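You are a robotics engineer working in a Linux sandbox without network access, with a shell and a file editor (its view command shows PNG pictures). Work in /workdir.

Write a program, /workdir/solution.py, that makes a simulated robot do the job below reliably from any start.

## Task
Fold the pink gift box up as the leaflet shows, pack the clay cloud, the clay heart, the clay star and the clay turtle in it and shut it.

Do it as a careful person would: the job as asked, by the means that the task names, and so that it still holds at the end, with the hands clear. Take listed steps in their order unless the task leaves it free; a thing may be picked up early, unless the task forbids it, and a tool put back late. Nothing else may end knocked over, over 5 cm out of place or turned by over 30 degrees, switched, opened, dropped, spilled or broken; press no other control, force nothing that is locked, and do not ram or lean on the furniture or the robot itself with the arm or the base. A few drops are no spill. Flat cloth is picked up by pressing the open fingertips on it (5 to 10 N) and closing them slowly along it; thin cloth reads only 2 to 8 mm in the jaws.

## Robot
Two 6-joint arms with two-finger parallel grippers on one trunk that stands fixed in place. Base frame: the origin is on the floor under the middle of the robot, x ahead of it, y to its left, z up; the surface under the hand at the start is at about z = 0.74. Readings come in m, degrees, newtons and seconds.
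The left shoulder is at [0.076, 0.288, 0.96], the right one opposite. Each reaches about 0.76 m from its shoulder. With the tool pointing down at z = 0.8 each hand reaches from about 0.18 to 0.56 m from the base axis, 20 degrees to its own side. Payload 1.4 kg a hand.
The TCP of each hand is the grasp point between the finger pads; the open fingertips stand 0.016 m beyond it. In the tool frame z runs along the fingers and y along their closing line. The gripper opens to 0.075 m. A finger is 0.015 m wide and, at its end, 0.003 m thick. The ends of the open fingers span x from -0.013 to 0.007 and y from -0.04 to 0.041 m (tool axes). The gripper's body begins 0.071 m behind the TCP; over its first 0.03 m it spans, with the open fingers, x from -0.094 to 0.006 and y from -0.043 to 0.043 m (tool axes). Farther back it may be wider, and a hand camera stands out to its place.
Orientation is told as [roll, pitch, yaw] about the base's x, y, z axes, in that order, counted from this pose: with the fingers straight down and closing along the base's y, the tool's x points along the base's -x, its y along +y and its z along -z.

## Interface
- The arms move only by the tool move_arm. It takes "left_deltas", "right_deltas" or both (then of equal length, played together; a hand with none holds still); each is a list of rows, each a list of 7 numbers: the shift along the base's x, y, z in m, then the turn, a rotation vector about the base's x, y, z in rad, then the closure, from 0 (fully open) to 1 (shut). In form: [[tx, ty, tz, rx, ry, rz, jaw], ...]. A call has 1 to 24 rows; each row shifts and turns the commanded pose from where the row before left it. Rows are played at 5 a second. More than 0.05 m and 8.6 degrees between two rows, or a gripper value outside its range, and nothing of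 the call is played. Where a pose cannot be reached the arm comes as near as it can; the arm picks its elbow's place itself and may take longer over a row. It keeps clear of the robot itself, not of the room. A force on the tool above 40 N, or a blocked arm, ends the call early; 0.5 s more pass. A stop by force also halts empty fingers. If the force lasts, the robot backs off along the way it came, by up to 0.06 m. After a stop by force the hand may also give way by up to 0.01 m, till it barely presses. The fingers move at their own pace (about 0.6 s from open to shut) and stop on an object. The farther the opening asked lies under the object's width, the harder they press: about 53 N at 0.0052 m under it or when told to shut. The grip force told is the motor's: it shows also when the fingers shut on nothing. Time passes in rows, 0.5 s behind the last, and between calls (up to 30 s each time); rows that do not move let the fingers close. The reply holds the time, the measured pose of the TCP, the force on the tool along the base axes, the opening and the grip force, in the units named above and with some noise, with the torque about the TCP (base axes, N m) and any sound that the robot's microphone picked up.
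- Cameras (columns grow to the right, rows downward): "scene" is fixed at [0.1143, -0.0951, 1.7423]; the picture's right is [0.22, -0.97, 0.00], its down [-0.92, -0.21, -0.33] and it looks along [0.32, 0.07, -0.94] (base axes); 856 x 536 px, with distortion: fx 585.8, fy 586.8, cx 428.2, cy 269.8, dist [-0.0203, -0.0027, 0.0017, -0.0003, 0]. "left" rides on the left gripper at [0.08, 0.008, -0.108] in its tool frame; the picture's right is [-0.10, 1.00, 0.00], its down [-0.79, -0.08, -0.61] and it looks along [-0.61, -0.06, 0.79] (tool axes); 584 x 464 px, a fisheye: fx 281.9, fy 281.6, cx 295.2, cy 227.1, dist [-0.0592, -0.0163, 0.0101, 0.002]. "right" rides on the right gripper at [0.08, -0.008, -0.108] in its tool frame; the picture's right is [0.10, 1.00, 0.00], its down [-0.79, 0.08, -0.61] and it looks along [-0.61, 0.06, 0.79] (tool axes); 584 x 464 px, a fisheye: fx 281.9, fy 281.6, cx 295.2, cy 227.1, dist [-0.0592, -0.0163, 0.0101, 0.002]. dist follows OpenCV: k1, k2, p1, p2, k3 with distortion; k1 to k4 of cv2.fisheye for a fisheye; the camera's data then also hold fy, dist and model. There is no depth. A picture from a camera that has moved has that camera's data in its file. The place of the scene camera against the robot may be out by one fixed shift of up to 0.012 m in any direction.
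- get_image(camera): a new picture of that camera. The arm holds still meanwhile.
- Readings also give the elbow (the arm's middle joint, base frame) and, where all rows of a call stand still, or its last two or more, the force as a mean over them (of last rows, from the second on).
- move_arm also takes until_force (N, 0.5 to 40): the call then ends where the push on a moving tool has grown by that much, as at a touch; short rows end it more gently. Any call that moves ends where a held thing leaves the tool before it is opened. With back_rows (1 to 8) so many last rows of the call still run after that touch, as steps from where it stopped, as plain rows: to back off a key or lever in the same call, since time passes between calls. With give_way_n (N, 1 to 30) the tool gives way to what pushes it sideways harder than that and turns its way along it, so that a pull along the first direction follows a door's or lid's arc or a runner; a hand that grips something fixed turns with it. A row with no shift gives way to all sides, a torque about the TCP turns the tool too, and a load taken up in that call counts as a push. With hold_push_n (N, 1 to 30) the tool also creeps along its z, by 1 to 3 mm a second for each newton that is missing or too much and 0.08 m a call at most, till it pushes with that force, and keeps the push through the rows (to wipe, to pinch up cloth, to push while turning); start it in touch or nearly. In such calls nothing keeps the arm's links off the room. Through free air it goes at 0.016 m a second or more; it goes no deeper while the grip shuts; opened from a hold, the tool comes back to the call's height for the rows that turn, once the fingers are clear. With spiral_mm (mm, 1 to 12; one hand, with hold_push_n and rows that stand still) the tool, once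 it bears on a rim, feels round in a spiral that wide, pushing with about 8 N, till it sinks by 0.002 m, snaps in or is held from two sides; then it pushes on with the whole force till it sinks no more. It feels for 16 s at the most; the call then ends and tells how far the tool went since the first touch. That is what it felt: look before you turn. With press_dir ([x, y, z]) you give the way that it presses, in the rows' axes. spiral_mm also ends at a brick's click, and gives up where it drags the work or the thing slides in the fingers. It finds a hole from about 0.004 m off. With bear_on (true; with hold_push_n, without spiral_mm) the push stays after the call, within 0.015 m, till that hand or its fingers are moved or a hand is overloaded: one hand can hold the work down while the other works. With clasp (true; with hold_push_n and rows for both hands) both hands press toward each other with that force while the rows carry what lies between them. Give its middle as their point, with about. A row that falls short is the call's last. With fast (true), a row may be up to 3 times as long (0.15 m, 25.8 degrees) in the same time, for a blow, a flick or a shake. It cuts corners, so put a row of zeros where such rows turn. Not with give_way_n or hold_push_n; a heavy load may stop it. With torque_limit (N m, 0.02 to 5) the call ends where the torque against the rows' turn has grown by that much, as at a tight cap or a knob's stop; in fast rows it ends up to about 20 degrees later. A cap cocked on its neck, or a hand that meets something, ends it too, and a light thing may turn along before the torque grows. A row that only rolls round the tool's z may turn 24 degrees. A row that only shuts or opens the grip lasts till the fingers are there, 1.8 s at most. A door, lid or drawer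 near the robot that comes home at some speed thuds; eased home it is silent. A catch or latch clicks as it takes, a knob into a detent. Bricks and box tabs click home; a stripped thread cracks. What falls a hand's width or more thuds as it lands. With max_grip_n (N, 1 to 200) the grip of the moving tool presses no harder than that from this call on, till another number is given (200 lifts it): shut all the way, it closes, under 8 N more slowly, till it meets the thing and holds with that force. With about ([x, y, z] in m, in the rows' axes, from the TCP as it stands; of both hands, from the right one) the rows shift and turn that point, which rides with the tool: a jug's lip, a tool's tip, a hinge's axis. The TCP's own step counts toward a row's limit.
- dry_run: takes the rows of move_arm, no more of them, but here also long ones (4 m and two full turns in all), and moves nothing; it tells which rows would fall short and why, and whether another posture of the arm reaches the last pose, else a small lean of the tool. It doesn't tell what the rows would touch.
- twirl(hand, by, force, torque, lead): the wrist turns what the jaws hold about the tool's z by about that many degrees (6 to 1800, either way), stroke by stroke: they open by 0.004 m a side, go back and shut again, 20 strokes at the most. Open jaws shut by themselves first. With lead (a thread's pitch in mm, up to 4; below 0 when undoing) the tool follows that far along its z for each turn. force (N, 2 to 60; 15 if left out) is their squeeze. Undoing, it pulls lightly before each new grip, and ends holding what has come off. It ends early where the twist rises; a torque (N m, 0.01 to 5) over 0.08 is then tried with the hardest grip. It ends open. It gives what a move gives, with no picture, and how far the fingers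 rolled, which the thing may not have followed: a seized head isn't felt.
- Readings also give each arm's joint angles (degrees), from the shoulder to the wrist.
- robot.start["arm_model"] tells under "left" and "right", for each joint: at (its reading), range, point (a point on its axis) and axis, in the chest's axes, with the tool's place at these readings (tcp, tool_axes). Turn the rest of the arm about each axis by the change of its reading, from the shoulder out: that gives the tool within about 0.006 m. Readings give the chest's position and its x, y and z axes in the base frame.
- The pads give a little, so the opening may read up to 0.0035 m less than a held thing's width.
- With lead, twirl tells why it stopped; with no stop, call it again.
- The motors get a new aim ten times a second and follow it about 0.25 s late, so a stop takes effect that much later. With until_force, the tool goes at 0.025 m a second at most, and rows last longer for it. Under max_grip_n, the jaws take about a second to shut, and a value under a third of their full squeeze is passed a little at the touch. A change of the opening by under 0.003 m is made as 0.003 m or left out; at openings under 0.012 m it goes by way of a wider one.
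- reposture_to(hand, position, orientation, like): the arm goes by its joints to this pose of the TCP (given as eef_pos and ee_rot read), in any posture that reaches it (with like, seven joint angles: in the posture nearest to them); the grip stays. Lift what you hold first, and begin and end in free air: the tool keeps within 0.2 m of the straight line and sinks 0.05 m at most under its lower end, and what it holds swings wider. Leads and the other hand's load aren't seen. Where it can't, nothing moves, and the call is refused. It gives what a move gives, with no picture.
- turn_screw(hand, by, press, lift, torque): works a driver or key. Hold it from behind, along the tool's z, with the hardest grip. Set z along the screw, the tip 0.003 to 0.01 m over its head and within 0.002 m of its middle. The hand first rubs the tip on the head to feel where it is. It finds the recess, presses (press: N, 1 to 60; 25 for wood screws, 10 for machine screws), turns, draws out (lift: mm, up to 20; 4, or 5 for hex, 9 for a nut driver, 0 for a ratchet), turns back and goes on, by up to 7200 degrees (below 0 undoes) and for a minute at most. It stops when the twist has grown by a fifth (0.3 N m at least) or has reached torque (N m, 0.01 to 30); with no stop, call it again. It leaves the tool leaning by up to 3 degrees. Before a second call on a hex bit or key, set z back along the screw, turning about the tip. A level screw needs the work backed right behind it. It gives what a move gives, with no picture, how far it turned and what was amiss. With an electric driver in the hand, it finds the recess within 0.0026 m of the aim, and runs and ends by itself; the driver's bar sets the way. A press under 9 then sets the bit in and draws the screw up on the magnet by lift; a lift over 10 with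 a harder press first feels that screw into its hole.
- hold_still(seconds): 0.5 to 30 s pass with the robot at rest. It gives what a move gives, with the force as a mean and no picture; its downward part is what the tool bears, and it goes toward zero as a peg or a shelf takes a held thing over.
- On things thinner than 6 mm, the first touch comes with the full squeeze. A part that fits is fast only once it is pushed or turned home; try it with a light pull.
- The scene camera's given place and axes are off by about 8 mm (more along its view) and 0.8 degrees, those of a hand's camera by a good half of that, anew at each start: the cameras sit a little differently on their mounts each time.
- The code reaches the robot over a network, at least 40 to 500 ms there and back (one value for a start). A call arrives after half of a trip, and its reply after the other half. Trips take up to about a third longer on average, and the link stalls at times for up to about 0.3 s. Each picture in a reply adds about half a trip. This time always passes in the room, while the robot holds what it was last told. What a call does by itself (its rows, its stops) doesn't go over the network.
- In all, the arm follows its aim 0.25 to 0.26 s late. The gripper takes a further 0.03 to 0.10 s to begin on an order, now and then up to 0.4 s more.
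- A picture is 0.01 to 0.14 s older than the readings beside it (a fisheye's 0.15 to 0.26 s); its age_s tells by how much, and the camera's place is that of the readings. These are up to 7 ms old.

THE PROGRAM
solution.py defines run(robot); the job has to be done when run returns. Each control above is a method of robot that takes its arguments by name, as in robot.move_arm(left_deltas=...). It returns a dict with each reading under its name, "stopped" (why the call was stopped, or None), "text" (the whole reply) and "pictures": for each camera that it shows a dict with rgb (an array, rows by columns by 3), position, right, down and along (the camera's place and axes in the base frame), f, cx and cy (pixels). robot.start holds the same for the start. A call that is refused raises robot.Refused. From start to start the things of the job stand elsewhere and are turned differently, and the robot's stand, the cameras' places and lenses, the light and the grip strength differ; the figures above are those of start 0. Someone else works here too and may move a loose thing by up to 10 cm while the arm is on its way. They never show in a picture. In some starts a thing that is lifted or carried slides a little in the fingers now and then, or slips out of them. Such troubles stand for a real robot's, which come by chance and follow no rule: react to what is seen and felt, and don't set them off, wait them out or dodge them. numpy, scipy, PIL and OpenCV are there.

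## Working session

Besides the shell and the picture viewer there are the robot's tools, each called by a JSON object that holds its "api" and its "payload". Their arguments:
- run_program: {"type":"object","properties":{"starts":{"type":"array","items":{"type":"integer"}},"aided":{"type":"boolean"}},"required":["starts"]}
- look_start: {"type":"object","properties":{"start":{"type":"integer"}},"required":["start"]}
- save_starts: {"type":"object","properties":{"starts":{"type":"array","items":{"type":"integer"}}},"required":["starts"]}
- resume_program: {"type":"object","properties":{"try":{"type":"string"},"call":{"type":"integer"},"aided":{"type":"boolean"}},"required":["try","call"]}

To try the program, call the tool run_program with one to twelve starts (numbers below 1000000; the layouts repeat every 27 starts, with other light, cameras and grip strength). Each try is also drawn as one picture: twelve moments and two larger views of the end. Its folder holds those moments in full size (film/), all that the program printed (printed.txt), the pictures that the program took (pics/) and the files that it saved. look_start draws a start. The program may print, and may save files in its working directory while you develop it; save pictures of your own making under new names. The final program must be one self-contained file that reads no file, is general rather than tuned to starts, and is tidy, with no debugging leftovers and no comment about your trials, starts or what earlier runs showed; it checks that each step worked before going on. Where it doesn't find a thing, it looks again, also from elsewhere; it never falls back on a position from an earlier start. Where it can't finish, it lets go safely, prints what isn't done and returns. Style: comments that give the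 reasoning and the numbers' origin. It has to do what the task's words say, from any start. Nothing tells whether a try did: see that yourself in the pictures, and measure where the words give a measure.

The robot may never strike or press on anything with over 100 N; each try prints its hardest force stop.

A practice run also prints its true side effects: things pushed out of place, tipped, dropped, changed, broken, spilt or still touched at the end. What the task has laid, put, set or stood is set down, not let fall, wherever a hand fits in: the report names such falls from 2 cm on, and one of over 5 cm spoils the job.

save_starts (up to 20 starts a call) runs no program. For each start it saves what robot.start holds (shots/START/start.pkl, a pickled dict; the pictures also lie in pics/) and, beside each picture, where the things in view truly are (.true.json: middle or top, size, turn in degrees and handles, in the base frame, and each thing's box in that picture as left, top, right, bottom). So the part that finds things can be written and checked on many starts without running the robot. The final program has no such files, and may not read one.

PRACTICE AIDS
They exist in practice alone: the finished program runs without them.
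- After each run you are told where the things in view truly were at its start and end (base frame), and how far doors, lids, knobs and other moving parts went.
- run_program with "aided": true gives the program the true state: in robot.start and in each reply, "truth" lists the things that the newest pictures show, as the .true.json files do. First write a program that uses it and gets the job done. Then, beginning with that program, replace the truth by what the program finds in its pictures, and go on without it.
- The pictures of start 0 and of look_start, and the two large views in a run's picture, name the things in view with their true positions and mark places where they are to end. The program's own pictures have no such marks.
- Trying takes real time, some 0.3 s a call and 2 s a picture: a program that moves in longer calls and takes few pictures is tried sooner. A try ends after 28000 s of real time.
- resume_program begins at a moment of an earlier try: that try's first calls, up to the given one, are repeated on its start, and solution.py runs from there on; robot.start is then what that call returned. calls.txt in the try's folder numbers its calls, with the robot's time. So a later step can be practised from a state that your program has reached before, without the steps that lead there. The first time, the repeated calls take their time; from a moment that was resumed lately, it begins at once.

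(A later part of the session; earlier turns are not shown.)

```bash
cd /workdir; cat src/f_steps.py
```

```text
# ---------------------------------------------------------------------------
# The leaflet's steps
# ---------------------------------------------------------------------------
DWELL = 7  # s; a crease takes about this long to keep what it can of a fold


def ray(degrees):
    """In crease axes: the way that a panel points at this angle."""
    sin, cos = sincos(degrees)
    return np.array([cos, 0, sin])


class Stance:
    """Poses of a hand whose jaws open across a crease of the floor, in the card's axes."""

    def __init__(self, name, facing, lean, along=0.0):
        self.name, self.axes = name, PANELS[name].axes
        self.facing, self.lean, self.along = facing, lean, along

    def aim(self, place, rise, finger=0.0, force=(0, 0, 0), opening=None):
        """Puts a fingertip at a place in the crease's axes; the hand rises from it at this angle.

        finger: -1 for the outer finger, 1 for the inner one, 0 for the middle between them.
        """
        sin, cos = sincos(self.lean)
        z = self.facing * LEFT * sin - ray(rise) * cos
        x = -self.facing * LEFT * cos - ray(rise) * sin
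        y = np.cross(z, x)
        # A leaning finger touches with its corner on the camera's side.
        point = TIP + [0.006 * (self.lean > 0), finger * (opening or 0) / 2 * (y @ ray(rise + 90)), 0]
        tool = pose(np.column_stack([x, y, z]), place + self.along * LEFT) @ shift(-point)
        return Aim(tool, force, point, opening).within(self.axes)

    def at_edge(self, reach, angle, force=(0, 0, 0), above=0.0):
        """The outer finger against the panel's end."""
        place = reach * ray(angle) - CARD / 2 * ray(angle + 90) + above * UP
        return self.aim(place, 80 + 0.3 * angle * (self.name != "front"), -1, force, 0.05)

    def under(self, out, angle):
        """The outer finger under the panel; 40 degrees is as flat as the hand can lie."""
        return self.aim(out * ray(angle) - CARD / 2 * ray(angle + 90) + 0.002 * UP * (angle == 0),
                        max(40, angle), -1, angle / 15 * ray(angle + 90), 0.02)


def curl(stance, turned):
    """The inner finger rolls rim and inner wall over by this angle, while the outer one closes in on the front."""
    front = np.interp(turned, [90, 165], [82, 88])
    place = (0.051 * ray(front) + 0.007 * ray(front + min(turned, 90)) + 0.027 * ray(front + turned)
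             - CARD / 2 * ray(front + turned + 90) + 0.003 * max(0, 1 - turned / 90) * AHEAD)
    rise = np.interp(turned, [30, 90, 130, 180], [78, 68, 72, 90])
    wall = CARD / 2 + place[2] * sincos(front)[1]
    opening = (wall - place[0]) / sincos(rise)[0] + np.interp(turned, [60, 105], [0.02, 0])
    return stance.aim(place, rise, 1, opening=min(0.05, opening))


def heave(stance, angle):
    """The inner finger pushes the front up. So near the rim, the front's crease gives before the weaker ones."""
    return stance.aim(0.078 * ray(angle) - 0.0045 * ray(angle + 90), np.interp(angle, [25, 87], [58, 78]), 1,
                      opening=np.interp(angle, [25, 60], [0.02, 0.04]))


def lid_at(shape, swing):
    """As the lid is pushed, the back wall goes first, till it meets the ears."""
    return shape.bent({"back": min(swing, 88), "lid": max(0, swing - 88)})


def fork(stance, shape, swing, push=0.0):
    """The outer finger on the lid and the inner one on the flap, so that the bend between them cannot get away.

    push is the force along the lid toward its crease; it bends the flap in and keeps the box on the table.
    """
    lid = inverse(stance.axes) @ lid_at(shape, swing).axes("lid")
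    rise = np.interp(swing, [105, 160, 167, 176], [60, 112, 116, 84])
    place = apply(lid, np.array([0.155, 0, -CARD / 2])) - 0.032 * ray(min(swing, 180) if swing > rise else rise)
    opening = np.interp(swing, [100, 113, 167, 176], [0.07, 0.045, 0.043, 0.05])
    # Either crease takes 0.24 N m at most; the finger is 0.12 m from the lid's.
    force = np.interp(swing, [shape.angles["back"], 88, 100], [0, 1.4, 1.9])
    return stance.aim(place, rise, -1, force * lid[:3, 2] - push * lid[:3, 0], opening)


class Folder(Worker):
    def lift_edge(self, arm, helper, stance, reach, top, squeeze, lift):
        """Bends a flat panel up by friction on its cut edge, which holds half of the squeeze."""
        def edge(*arguments, **more):
            return self.on_card(stance.at_edge(*arguments, **more))

        self.hover(arm, stance.at_edge(reach + 0.009, 0, above=0.015).tool, 0.05)
        self.move({arm: [edge(reach + 0.009, 0, above=0.003), edge(reach + 0.009, 0, (0, 0, -5))]}, step=0.005)
        hold = helper.aim
        against = self.card.frame[:3, :3] @ PANELS[stance.name].outward * 0.3 * squeeze
        self.move({arm: [edge(reach, 0, (-6, 0, -4)), edge(reach, 0, (-squeeze, 0, -2.5))],
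                   helper: hold.pushing(hold.force + against)}, step=0.005)
        start, angle = apply(arm.tool, arm.point), 0
        for _ in range(9):
            aimed = min(top, max(angle, 0) + 20)
            self.move({arm: edge(reach, aimed, lift * ray(aimed + 90) - squeeze * ray(aimed))}, step=0.003)
            inward, _, risen = (apply(arm.tool, arm.point) - start) @ (self.card.frame @ stance.axes)[:3, :3]
            before, angle = angle, np.degrees(np.arctan2(risen, reach + inward))
            slipped = np.hypot(risen, reach + inward) < 0.62 * reach
            if slipped or angle > top - 8:
                break
            lift += 0.8 * (angle < before + 6)
        clear = stance.at_edge(reach + 0.009, 0, above=reach * sincos(min(angle, 90))[0] + 0.01 * slipped)
        self.move({arm: [arm.aim.pushing((0, 0, 0)), self.on_card(clear)], helper: hold})
        self.believe(self.card.bent({stance.name: kept(before if slipped else angle)}))
        return not slipped and angle > top - 14

    def hold_and_lift(self, way, helper, reach, top, squeeze, lift):
        """Tries the edge a few times, squeezing a little harder each time."""
        for attempt in range(3):
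            if self.lift_edge(way.arm, helper.arm, way.stance, reach, top, squeeze * (1 + attempt / 8), lift):
                return
            self.look(way.arm)
            if self.card.angles[way.stance.name] > 12:
                return
        raise Trouble(f"the {way.stance.name} slips off the finger")

    def first_side(self):
        """Nothing stands up yet to be gripped: one hand holds the floor down, the other lifts a side by its edge."""
        shape, ways = self.shape(), []
        for arm, name, facing, lean in itertools.product(self.arms, SIDES, (1, -1), (38, 28, 18)):
            first, second = Stance(name, facing, 0 if lean > 30 else 15), Stance(name, facing, lean)
            aims = [first.at_edge(0.06, 0), first.at_edge(0.0515, 45), second.under(0.066, 0), second.under(0.022, 55)]
            ways.append(Way(arm, [aim.tool for aim in aims], [shape] * 4, [0.05, 0.05, 0.02, 0.02], NAMES,
                            (38 - lean) / 100, stance=first, second=second))
        _, way, helper, *_ = self.choose(ways, self.presses([(0, -0.03), (0, 0.03)], [shape]))
        arm, stance, name = way.arm, way.second, way.stance.name
        self.park(arm)
        self.press(helper, 24)
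        if self.card.angles[name] < 14:
            # The crease yields at 0.25 N m, which is 5 N at the edge.
            self.hold_and_lift(way, helper, 0.0515, 45, 14, 4.5)
        self.travel(arm, self.card.frame @ shift(0.01 * UP) @ stance.under(0.066, 0).tool, 0.02)
        self.settle(arm)
        self.move({arm: [self.on_card(stance.under(out, 0)) for out in (0.06, 0.044)]}, step=0.006)
        self.move({arm: [self.on_card(stance.under(out, angle)) for angle, out in (
            (15, 0.039), (25, 0.036), (35, 0.03), (45, 0.024), (55, 0.022)) if angle > self.card.angles[name]]
                   or arm.aim}, step=0.008)
        self.believe(self.card.bent({name: kept(55)}))
        self.clamp(arm, self.on_card(stance.aim(0.022 * ray(55), 55)))
        self.lift_off(helper.arm)
        self.fold_side(arm, name, 55)

    def fold_side(self, arm, name, now):
        """Folds a pinched side far over, so that it rests upright; the table bears the floor."""
        self.believe(self.card.bent({name: now}))
        grip = inverse(self.card.frames[name]) @ arm.aim.tool
        self.holder = Way(arm, np.eye(4), [self.shape()], wall=name, grip=grip)
        self.park(self.other(arm))
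        # The side lags some 5 degrees behind the hand. It must not rest beyond upright, or the inner wall hits it.
        top, rest = 145, kept(140)
        shapes = [self.shape().bent({name: angle}) for angle in (now, rest, 115, top)]
        way = Way(arm, [shape.frames[name] @ grip for shape in shapes], shapes, touches=NAMES, wall=name, grip=grip)
        self.bring(self.choose([way], slides=self.slides([way])))

        def aims(first, last, down):
            return [Aim(self.card.bent({name: angle}).frames[name] @ grip, -down * UP)
                    for angle in np.linspace(first, last, 9)[1:]]

        self.move({arm: aims(now, top, 3)})
        self.wait(DWELL)
        self.move({arm: aims(top, rest, 1) + aims(rest, rest, 0)[:1]}, step=0.016)
        self.check_grip(arm)
        self.believe(self.card.bent({name: rest}), 0.008)

    def pinch_ways(self, name, grips, paths, costs=None, twisted=False):
        """Each grip on a panel with each path of shapes. If twisted, the hand comes turned as for the second shape."""
        ways = []
        for shapes, cost in zip(paths, costs or [0] * len(paths)):
            frames = np.array([shape.frames[name] for shape in shapes])
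            for grip in grips:
                tools = frames @ grip
                if twisted:
                    tools[0] = shift(apply(tools[0], TIP) - apply(tools[1], TIP)) @ tools[1]
                tools = [backed(tools[0], HOVER), *tools, backed(tools[-1], HOVER)]
                openings = [AROUND] * 2 + [0.003] * (len(shapes) - 1) + [0.03]
                ways += [Way(arm, tools, [shapes[0], *shapes, shapes[-1]], openings, [name], cost, name=name, grip=grip,
                             twisted=twisted, tilted=shapes[0].frame[2, 2] < 0.999) for arm in self.arms]
        return ways

    def follow(self, way, name, shapes, **options):
        """Leads the pinched panel through these shapes; a holding hand keeps the floor on the table."""
        fine = [a.toward(b, share) for a, b in zip(shapes, shapes[1:]) for share in (0.25, 0.5, 0.75, 1)]
        paths = {way.arm: [self.on_card(shape.frames[name] @ way.grip) for shape in fine]}
        if self.holder:
            paths[self.holder.arm] = [self.holding(shape) for shape in fine]
        self.move(paths, **options)
        self.check_grip(way.arm)

    def holding(self, shape):
        down = 3 * (shape.frame[2, 2] > 0.999)
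        return self.on_card(Aim(shape.frames[self.holder.wall] @ self.holder.grip, -down * UP))

    def pinch_first(self, way, name):
        arm, flat, tilted = way.arm, self.card, way.tilted
        if tilted:
            # The panel lies on the table; the holding hand tilts the card till fingers fit under it.
            self.move({self.holder.arm: [self.holding(self.shape().toward(way.shapes[0], share))
                                         for share in (0.25, 0.5, 0.75, 1)]})
            self.card = way.shapes[0].at(flat.frame @ way.shapes[0].frame)
            try:
                self.travel(arm, flat.frame @ way.tools[0], OPEN)
            finally:
                self.card = flat
        else:
            self.move({self.holder.arm: self.holding(self.shape())})
            self.hover(arm, way.tools[0], AROUND)
        self.move({arm: self.on_card(way.tools[1])})
        self.settle(arm, 0.003)
        self.clamp(arm, self.on_card(way.tools[1 + way.twisted]))
        return way.shapes[1 + way.twisted:-1]

    def plan_crease(self, ways, walls, slides=None):
        return self.choose(ways, self.wall_grips(walls, ways[0].shapes if ways[0].tilted else None),
                           slides or self.any_slides())

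    def crease(self, plan):
        """Pinches a panel, leads it through its path, dwells at the last but one shape and lets it go at the last."""
        way, name = plan.way, plan.way.name
        self.bring(plan)
        shapes = self.pinch_first(way, name)
        self.follow(way, name, shapes[:-1], step=0.016)
        self.wait(DWELL)
        self.follow(way, name, shapes[-2:], step=0.022)
        self.open_and_leave(way.arm)
        self.believe(shapes[-1].at(self.card.frame), 0.005)
        self.look(way.arm)

    def second_side(self, name):
        """The hand on the first side tilts the blank, so that the other can pinch the second side in the air."""
        first = SIDES[name == SIDES[0]]
        shape, edge = self.shape(), PANELS[first]
        # The soft first crease lets the blank droop by some 7 degrees.
        tilted = Card(hinge(edge.crease * [1, 1, 0], edge.axis, -24), shape.angles | {first: shape.angles[first] - 7})
        shapes = [tilted, tilted.toward(shape.bent({name: 55}), 0.5), shape.bent({name: 55})]
        grips = [pinch(name, 0, 0.026, slant, np.sign(slant)) for slant in (-38, -28, -18, 18, 28, 38)]
        plan = self.plan_crease(self.pinch_ways(name, grips, [shapes]), [first])
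        way = plan.way
        self.bring(plan)
        self.pinch_first(way, name)
        self.follow(way, name, shapes)
        self.move({way.arm: way.arm.aim.pushing(-3 * UP)})
        self.let_go()
        self.fold_side(way.arm, name, 55)

    def side(self, name):
        if self.card.angles[name] > 35:
            grips = [way for way in self.wall_grips([name]) if abs(way.grip[2, 3]) < 1]
            way = max(grips, key=lambda way: self.margins(way, self.card.frame[None])[0])
            self.take(way)
            self.fold_side(way.arm, name, self.card.angles[name])
        else:
            self.second_side(name)

    def ears(self, names):
        """Step 3: folds whichever of these ears is the easiest to get at."""
        shape, slides, plans = self.shape(), self.any_slides(), []
        for name in names:
            # The back wall jams on ears that stand out; the front is rolled over them with more force.
            now, top = shape.angles[name], 152 if "back" in name else 142
            outer = np.sign(PANELS[name].axis[1] * -PANELS[name].crease[1])  # which way the ear's top edge lies
            grips = [pinch(name, 0, 0.04, outer * slant, outer * flip)
                     for slant, flip in ((90, 1), (102, 1), (114, 1), (78, 1), (66, 1), (62, -1), (50, -1))]
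            twists = (0, 15, 28)
            paths = [[shape.bent({name: angle}) for angle in (now, now + twist, 90, top, kept(top))] for twist in twists]
            ways = self.pinch_ways(name, grips, paths, [twist / 200 for twist in twists], twisted=True)
            with contextlib.suppress(Trouble):
                plans.append(self.plan_crease(ways, [side for side in SIDES if side != PANELS[name].parent], slides))
        if not plans:
            raise Trouble("no way to reach an ear")
        self.crease(max(plans, key=lambda plan: plan.score))

    def raise_front(self):
        """Step 4. The hand on a side lifts the blank's front end, so that the other can pinch the front by a corner."""
        shape = self.shape()
        shapes = [shape.bent({"front": angle}).at(hinge(np.array([0.33, 0, 0]), LEFT, pitch))
                  for angle, pitch in ((shape.angles["front"], 9), (30, 5), (55, 0), (78, 0), (kept(72), 0))]
        grips = [pinch("front", 0.054 * s, 0.032, slant * s, flip)
                 for s in (1, -1) for slant in (30, 38, 46, 54) for flip in (1, -1)]
        ways = self.pinch_ways("front", grips, [shapes])
        for way in ways:
            way.touches = ["front", "rim", "inner"]
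        self.crease(self.plan_crease(ways, SIDES))

    def front(self):
        """Step 5: rim and inner wall roll over the ears, and the tabs click."""
        shape, ways = self.shape(), []
        up = shape.bent({"front": 85})
        over = shape.bent({"front": 88, "rim": 90, "inner": 90})
        for arm, facing, lean, along in itertools.product(self.arms, (1, -1), (0, 14, 26), (-0.02, 0, 0.02)):
            stance = Stance("front", facing, lean, along)
            aims = [heave(stance, 30).within(shift(-0.04 * AHEAD)),
                    curl(stance, 30), curl(stance, 90), curl(stance, 180), stance.aim(0.07 * UP, 90, opening=0)]
            ways.append(Way(arm, [aim.tool for aim in aims], [shape, up, up, over, over],
                            [aim.opening for aim in aims], NAMES, abs(along) + lean / 400, stance=stance))
        plan = self.choose(ways, self.presses([(0.02, -0.025), (0.02, 0.025)], [shape]), self.any_slides())
        way, helper, arm, stance = plan.way, plan.helper, plan.way.arm, plan.way.stance
        self.bring(plan)
        self.let_go()
        self.park(arm)
        self.press(helper, 20)
        self.hover(arm, way.tools[0], way.openings[0])
        force, self.heard = np.zeros(3), ""
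        self.believe(self.card.bent({"front": kept(85)}))
        for aim in [heave(stance, angle) for angle in (32, 50, 65, 77, 87)] + [
                curl(stance, turned) for turned in range(30, 181, 15)]:
            force = self.steer(arm, self.on_card(aim), force)
        # The tabs drag on the floor; pulling upward frees them while the jaws squeeze the wall together.
        arm.wanted_opening = 0
        self.move({arm: arm.aim.pushing(4 * UP)}, rest=5, max_grip_n=60)
        if not 0.005 < arm.opening < 0.018:
            raise Trouble("the inner wall is not rolled in")
        self.believe(over.at(self.card.frame))
        self.open_and_leave(arm)
        self.look(arm)
        for _ in range(2):
            self.move({arm: self.on_card(stance.aim(np.array([-0.0035, 0, 0.066]), 90, opening=0))}, rest=2)
            self.settle(arm)
            self.move({arm: [self.on_card(stance.aim(np.array([-0.0035, 0, 0.053]), 90, 0, -push * UP))
                             for push in (0, 8, 14, 20)]}, step=0.005, rest=2)
            self.lift_off(arm)
            if "click" in self.heard:
                break
        else:
            raise Trouble("the tabs have not clicked")
        self.lift_off(helper.arm)
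        self.believe(self.card.bent({name: 89 for name in FOLDS if name.endswith(("side", "front ear"))} | {"front": 90}))

    def back(self):
        """Step 6. The hand on the front wall tilts the tray, so that the other can pinch the lid's far end."""
        shape = self.shape()
        flat = shape.angles["back"] + shape.angles["lid"] < 15
        start = shape.at(hinge(np.array([-0.083, 0, 0]), -LEFT, 15)) if flat else shape
        shapes = [start, shape.bent({"back": 26}), shape.bent({"back": 60}), shape.bent({"back": 90}),
                  shape.bent({"back": kept(88)})]
        grips = [pinch("flap", along, 0.012, slant, flip) for along in (-0.03, 0.03)
                 for slant in (-75, -55, -35, -15, 15, 35, 55, 75) for flip in (1, -1)]
        ways = self.pinch_ways("flap", grips, [shapes])
        for way in ways:
            way.touches = ["flap", "lid"]
        self.crease(self.plan_crease(ways, ["front"]))

    def lid_flap(self, name, top):
        """Step 7. The pinch also leads the springy lid, so that the wrist can reach the whole way."""
        shape, now, back = self.shape(), self.card.angles[name], self.card.angles["back"]
        if name == "flap":
            grips = [pinch(name, along, 0.024, slant, flip) for along in (-0.03, 0, 0.03)
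                     for slant in (-45, -30, -15, 0, 15, 30, 45) for flip in (1, -1)]
        else:
            end = PANELS[name].axis[0]  # along the crease, which way the lid's end lies
            grips = [pinch(name, -end * along, 0.026, -end * slant, flip)
                     for along, slant in ((0.04, 85), (0.04, 70), (0.04, 55), (0.03, 35), (0, 0)) for flip in (1, -1)]
        paths, costs = [], []
        for first, last in itertools.product((-25, 0, 18), repeat=2):
            steps = [(now, 0), (now + 8, 0), (now + 20, first), (85, (first + last) / 2), (top, last), (kept(top), 0)]
            paths.append([shape.bent({name: angle, "back": back + more}) for angle, more in steps])
            costs.append((abs(first) + abs(last)) / 400)
        self.crease(self.plan_crease(self.pinch_ways(name, grips, paths, costs, twisted=True), ["front"]))

    def shut(self):
        """Step 8. One hand holds the front wall till the lid is well past upright; the other does the rest alone."""
        shape = self.shape()
        first = shape.angles["back"] + shape.angles["lid"]
        swings = [first - 8, first, 70, 95, 115, 140, 165, 178]
        shapes = [lid_at(shape, max(swing, first)) for swing in swings]
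        ways = []
        for arm, facing, lean, along in itertools.product(self.arms, (1, -1), (0, 12, 24, 36), (-0.02, 0.02)):
            stance = Stance("back", facing, lean, along)
            aims = [fork(stance, shape, swing) for swing in swings]
            ways.append(Way(arm, [aim.tool for aim in aims], shapes, [aim.opening for aim in aims], NAMES,
                            lean / 300, stance=stance))
        plan = self.choose(ways, self.wall_grips(["front"], shapes[:5]), self.any_slides())
        arm, stance = plan.way.arm, plan.way.stance
        self.bring(plan)

        def lead(swings, pushes):
            return [self.on_card(fork(stance, shape, swing, push)) for swing, push in zip(swings, pushes)]

        self.move({self.holder.arm: self.holding(shape)})
        self.hover(arm, backed(plan.way.tools[0], 0.02), 0.07)
        swings = np.linspace(first - 8, 115, 12)
        self.move({arm: lead(swings, np.interp(swings, [105, 115], [0, 3]))})
        self.believe(lid_at(shape, 115).at(self.card.frame))
        holder = self.holder.arm
        self.let_go()
        self.park(holder)
        swings = np.linspace(120, 158, 6)
        self.move({arm: lead(swings, np.interp(swings, [120, 158], [3, 2]))}, step=0.008)
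        self.move({arm: lead([162, 165, 168], [2.5] * 3)}, step=0.004)
        self.move({arm: lead([172, 176, 179], [1, 0, 0])}, step=0.005)
        self.move({arm: arm.aim.pushing(-14 * UP)}, rest=2)
        self.wait(DWELL)
        self.lift_off(arm)
        self.believe(lid_at(shape, 178).at(self.card.frame))
        self.look(arm)
```

```bash
cd /workdir; cat dev/p1.py; cat dev/x_truth.py; cat dev/tw.py; cat dev/u3.py; cat dev/mk.sh
```

```text
# offline: fit logged pictures, starting from a disturbed truth
import pickle,sys,time,types
for f in ('src/a_base.py','src/b_card.py','src/c_arm.py','src/d_sight.py'): exec(compile(open(f).read(),f,'exec'))
np.set_printoptions(suppress=True,linewidth=200,precision=2)
def draw(S,p,state=None):
    state=S.state if state is None else state
    im=p.rgb[...,::-1].copy(); e=Edges(S.card_of(state),S.camera(p,state)[0],p)
    if len(e.panels):
        m=e.find(np.full(len(e.panels),2.5))
        for c,f,x in zip(e.centres,e.free,m): cv2.circle(im,tuple((c*16).astype(int)),20,((0,200,0) if f else (255,128,0)) if abs(x)<2.5 else (0,0,255),-1,cv2.LINE_AA,4)
    return cv2.resize(im,(584,464))
def sheet(ims,path='pics/a.jpg',cols=3):
    ims=ims+[0*ims[0]]*(-len(ims)%cols); cv2.imwrite(path,np.vstack([np.hstack(ims[i:i+cols]) for i in range(0,len(ims),cols)]))
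def make(n):
    st=pickle.load(open(f'shots/{n}/start.pkl','rb')); return Sight(types.SimpleNamespace(start=st)),st
def pic(S,e):
    for a in S.arms: a.joints=a.goal=e['arms'][a.name][0]; a.opening=a.wanted_opening=e['arms'][a.name][3]
    return S.picture({'left':S.left,'right':S.right}.get(e['cam']),e['pic'])
if __name__=='__main__':
  for n in (0,1,9,23):
    L=pickle.load(open(f'runs/037_start{n}/log.pkl','rb')); S,st=make(n); P=[pic(S,e) for e in L[:10]]; t=time.time()
    for a in S.arms: a.opening=.0752; S.mount_camera(a,[p for p in P if p.arm is a])
    S.find_blank(P); print(n,'%.1fs'%(time.time()-t),flat_place(S.card.frame)*[1e3,1e3,1],flat_place(L[0]['card'][0])*[1e3,1e3,1])
    for a in S.arms: print('   ',np.degrees(a.offsets),np.degrees(L[10]['arms'][a.name][1]),(a.mount[:3,3]-L[10]['arms'][a.name][2][:3,3])*1e3)
    for p in P: S.spot_figures(p)
    T={t['name'][5:]:t['centre'] for e in L[:10] for t in e['truth'] if 'clay' in t['name']}
    print('   ',{k:((f.place-T.get(k,0))[:2]*1e3).round().tolist() for k,f in S.figures.items()})
    t=time.time(); S.find_leaflet(P); print('   ',S.leaflet and (np.array([S.leaflet[1][0],[S.leaflet[1][0,0],S.leaflet[1][1,1]]])@S.leaflet[0]).ravel(),'%.1fs'%(time.time()-t))
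    if n==0: sheet([draw(S,p) for p in P[:6]])


class Figure:
    def __init__(s,place,radius=.022,yaw=0): s.place,s.radius,s.yaw=np.array(place,float),radius,yaw
TRUE_={'front wall':'front','wall top':'rim','inner wall':'inner','back wall':'back','lid flap':'flap','left lid wing':'left wing','right lid wing':'right wing'}
LEAF={0:(.60,.06,.58,.5),1:(.54,.1,.65,.5),2:(.64,.16,.66,.56),3:(.65,-.21,1.05,-.21),4:(.45,.22,.53,.6),5:(.59,.22,.66,.6),6:(.61,-.01,.69,.42),7:(.65,.16,.66,.56),8:(.65,.14,.66,.54),9:(.59,.12,.6,.52),10:(.65,.14,.68,.54),11:(.55,.08,.58,.48),12:(.57,.09,.57,.49),13:(.53,.14,.6,.54),14:(.61,.04,.66,.44),15:(.65,.14,.65,.54),16:(.57,.16,.55,.56),17:(.59,.02,.58,.42),18:(.65,.08,.62,.48),19:(.57,.16,.54,.56),20:(.65,.14,.62,.54),21:(.55,.06,.58,.46),22:(.63,.02,.6,.42),23:(.59,.06,.56,.46),24:(.63,.06,.68,.46),25:(.61,.04,.58,.44),26:(.57,-.04,.52,.36)}
class Sight(Rig):
    def __init__(s,robot):
        super().__init__(robot); s.card=None; s.figures={}; s.read(robot.start['truth'])
        a,b=np.array(LEAF[getattr(robot,'layout',19)]).reshape(2,2); d=unit(b-a); n=np.array([d[1],-d[0]])
        s.leaflet=((a+b)/2+n*.05,np.array([d,n]),np.array([norm(b-a)/2+.015,.065]))
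    def from_leaflet(s,points):
        c,A,h=s.leaflet; return norm(np.maximum(np.abs((points[...,:2]-c)@A.T)-h,0))
    def read(s,T):
        ang=dict(s.card.angles) if s.card else {}; F=s.card.frame if s.card else None
        for t in T:
            n=t['name']
            if n=='pink gift box' and t['tilt']<4: F=pose(about(UP,t['yaw']+90),[t['centre'][0],t['centre'][1],0.74])
            elif n.startswith('clay'): s.figures[n[5:]]=Figure(t['centre'],.022,t['yaw'])
            elif 'now' in t: ang[TRUE_.get(n[14:],n[14:])]=t['now']
        s.card=Card(F,ang)
    def believe(s,card,spread=.003): s.card=card
    def look(s,*arms):
        for a in arms: s.read(s.robot.get_image(camera=a.name)['truth'])
import time,sys,traceback
exec(open('/workdir/dev/twin.py').read())
for _f in ('src/c_arm.py','dev/x_truth.py','src/e_work.py','src/f_steps.py'): exec(compile(open('/workdir/'+_f).read(),_f,'exec'))
np.set_printoptions(suppress=True,linewidth=200,precision=3)
FAR={'cloud':(.22,.42,0),'heart':(.28,.42,0),'star':(.34,.42,0),'turtle':(.40,.42,0)}
def short(k): return ''.join(w[0] for w in k.split()) if ' ' in k else k
_choose=Worker.choose; CPU=[0]
def choose(s,*a,**k):
    t=time.time()
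    try: return _choose(s,*a,**k)
    except Trouble:
        if os.environ.get('WHY'): why(s,*a,**k)
        raise
    finally: CPU[0]+=time.time()-t
Worker.choose=choose
_bring=Worker.bring
def bring(s,p):
    w,h,f=p.way,p.helper,p.frame
    m=[round(float(s.margins(x,f[None])[0]),2) for x in (w,h) if x]+[round(float(s.joint_margin([w,h] if h else [w],w.shapes,f)),2)]
    print('    plan',getattr(w,'name',''),w.arm.name,flat_place(f).round(2),'score %.2f'%p.score,m,'cost %.2f'%w.cost,h and (h.wall,round(h.cost,2)),'%.1fs'%CPU[0]); CPU[0]=0; _bring(s,p)
Worker.bring=bring
def state(W): return ' '.join('%s=%.0f'%(short(k),a) for k,a in W.angles().items() if abs(a)>3)
def steps(J):
    other=lambda: min(SIDES,key=J.card.angles.get)
    ears=lambda: J.ears([k for k in FOLDS if 'ear' in k and J.card.angles[k]<60])
    return [('side1',J.first_side),('side2',lambda:J.side(other()))]+[('ear',ears)]*4+[('raise',J.raise_front),('front',J.front),('back',J.back)]+[(short(n),lambda n=n,t=t:J.lid_flap(n,t)) for n,t in (('left wing',143),('right wing',143),('flap',150))]+[('shut',J.shut)]
def play(W,J,first=0,last=99):
    for k,f in steps(J)[first:last+1]:
        c=W.calls
        try: f()
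        except Exception as e: print(k,'FAILED',repr(e) if isinstance(e,Trouble) else traceback.format_exc()[-400:],[(f.name,f.lineno) for f in traceback.extract_tb(e.__traceback__)[2:]],state(W),W.contacts()); return False
        finally: print('%-6s %d-%d t=%.0f'%(k,c,W.calls,W.d.time),flat_place(W.frame()),state(W),W.hits or ''); W.hits={}
    return True

def why(s,ways,helps=(),slides=()):
    places,here=places_around(s.card.frame); steps=np.min([flood(np.zeros(places.shape[:3],bool),here)]+[x[1] for x in slides],0)
    P=places[steps<np.inf]; F=place_at(*P.T); room=s.card_margin([x for w in ways[:1]+ways[-1:] for x in w.shapes],F)
    print('  why: nodes',len(P),'room',(room>0).sum(),'headings',P[:,2].min(),P[:,2].max())
    for L,tag in ((ways,'way'),(helps,'help')):
        rows=[]
        for i,w in enumerate(L):
            m=np.minimum(room,s.margins(w,F,False)); b=m.argmax(); rows.append((i,w.arm.name,round(float(s.own_margin(w)),2),round(float(m[b]),2),P[b].round(2),round(float(s.joint_margin([w],w.shapes,F[b])),2)))
        for r in sorted(rows,key=lambda r:-min(r[2],r[3],r[5]))[:5]+sorted(rows,key=lambda r:-r[3])[:2]: print('   ',tag,*r)
exec(open('/workdir/dev/tw.py').read())
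n=int(sys.argv[1]); W=Twin(n,figs=FAR,err=.5); J=Folder(W); t0=time.time()
play(W,J,0,int(sys.argv[2]) if len(sys.argv)>2 else 99); print('wall',time.time()-t0); W.sheet('pics/w.jpg',calls=range(W.calls-25,W.calls+1))
#!/bin/sh
cd /workdir; cat src/a_base.py src/b_card.py src/c_arm.py dev/x_lab.py "$@" > solution.py; python3 -m py_compile solution.py
```

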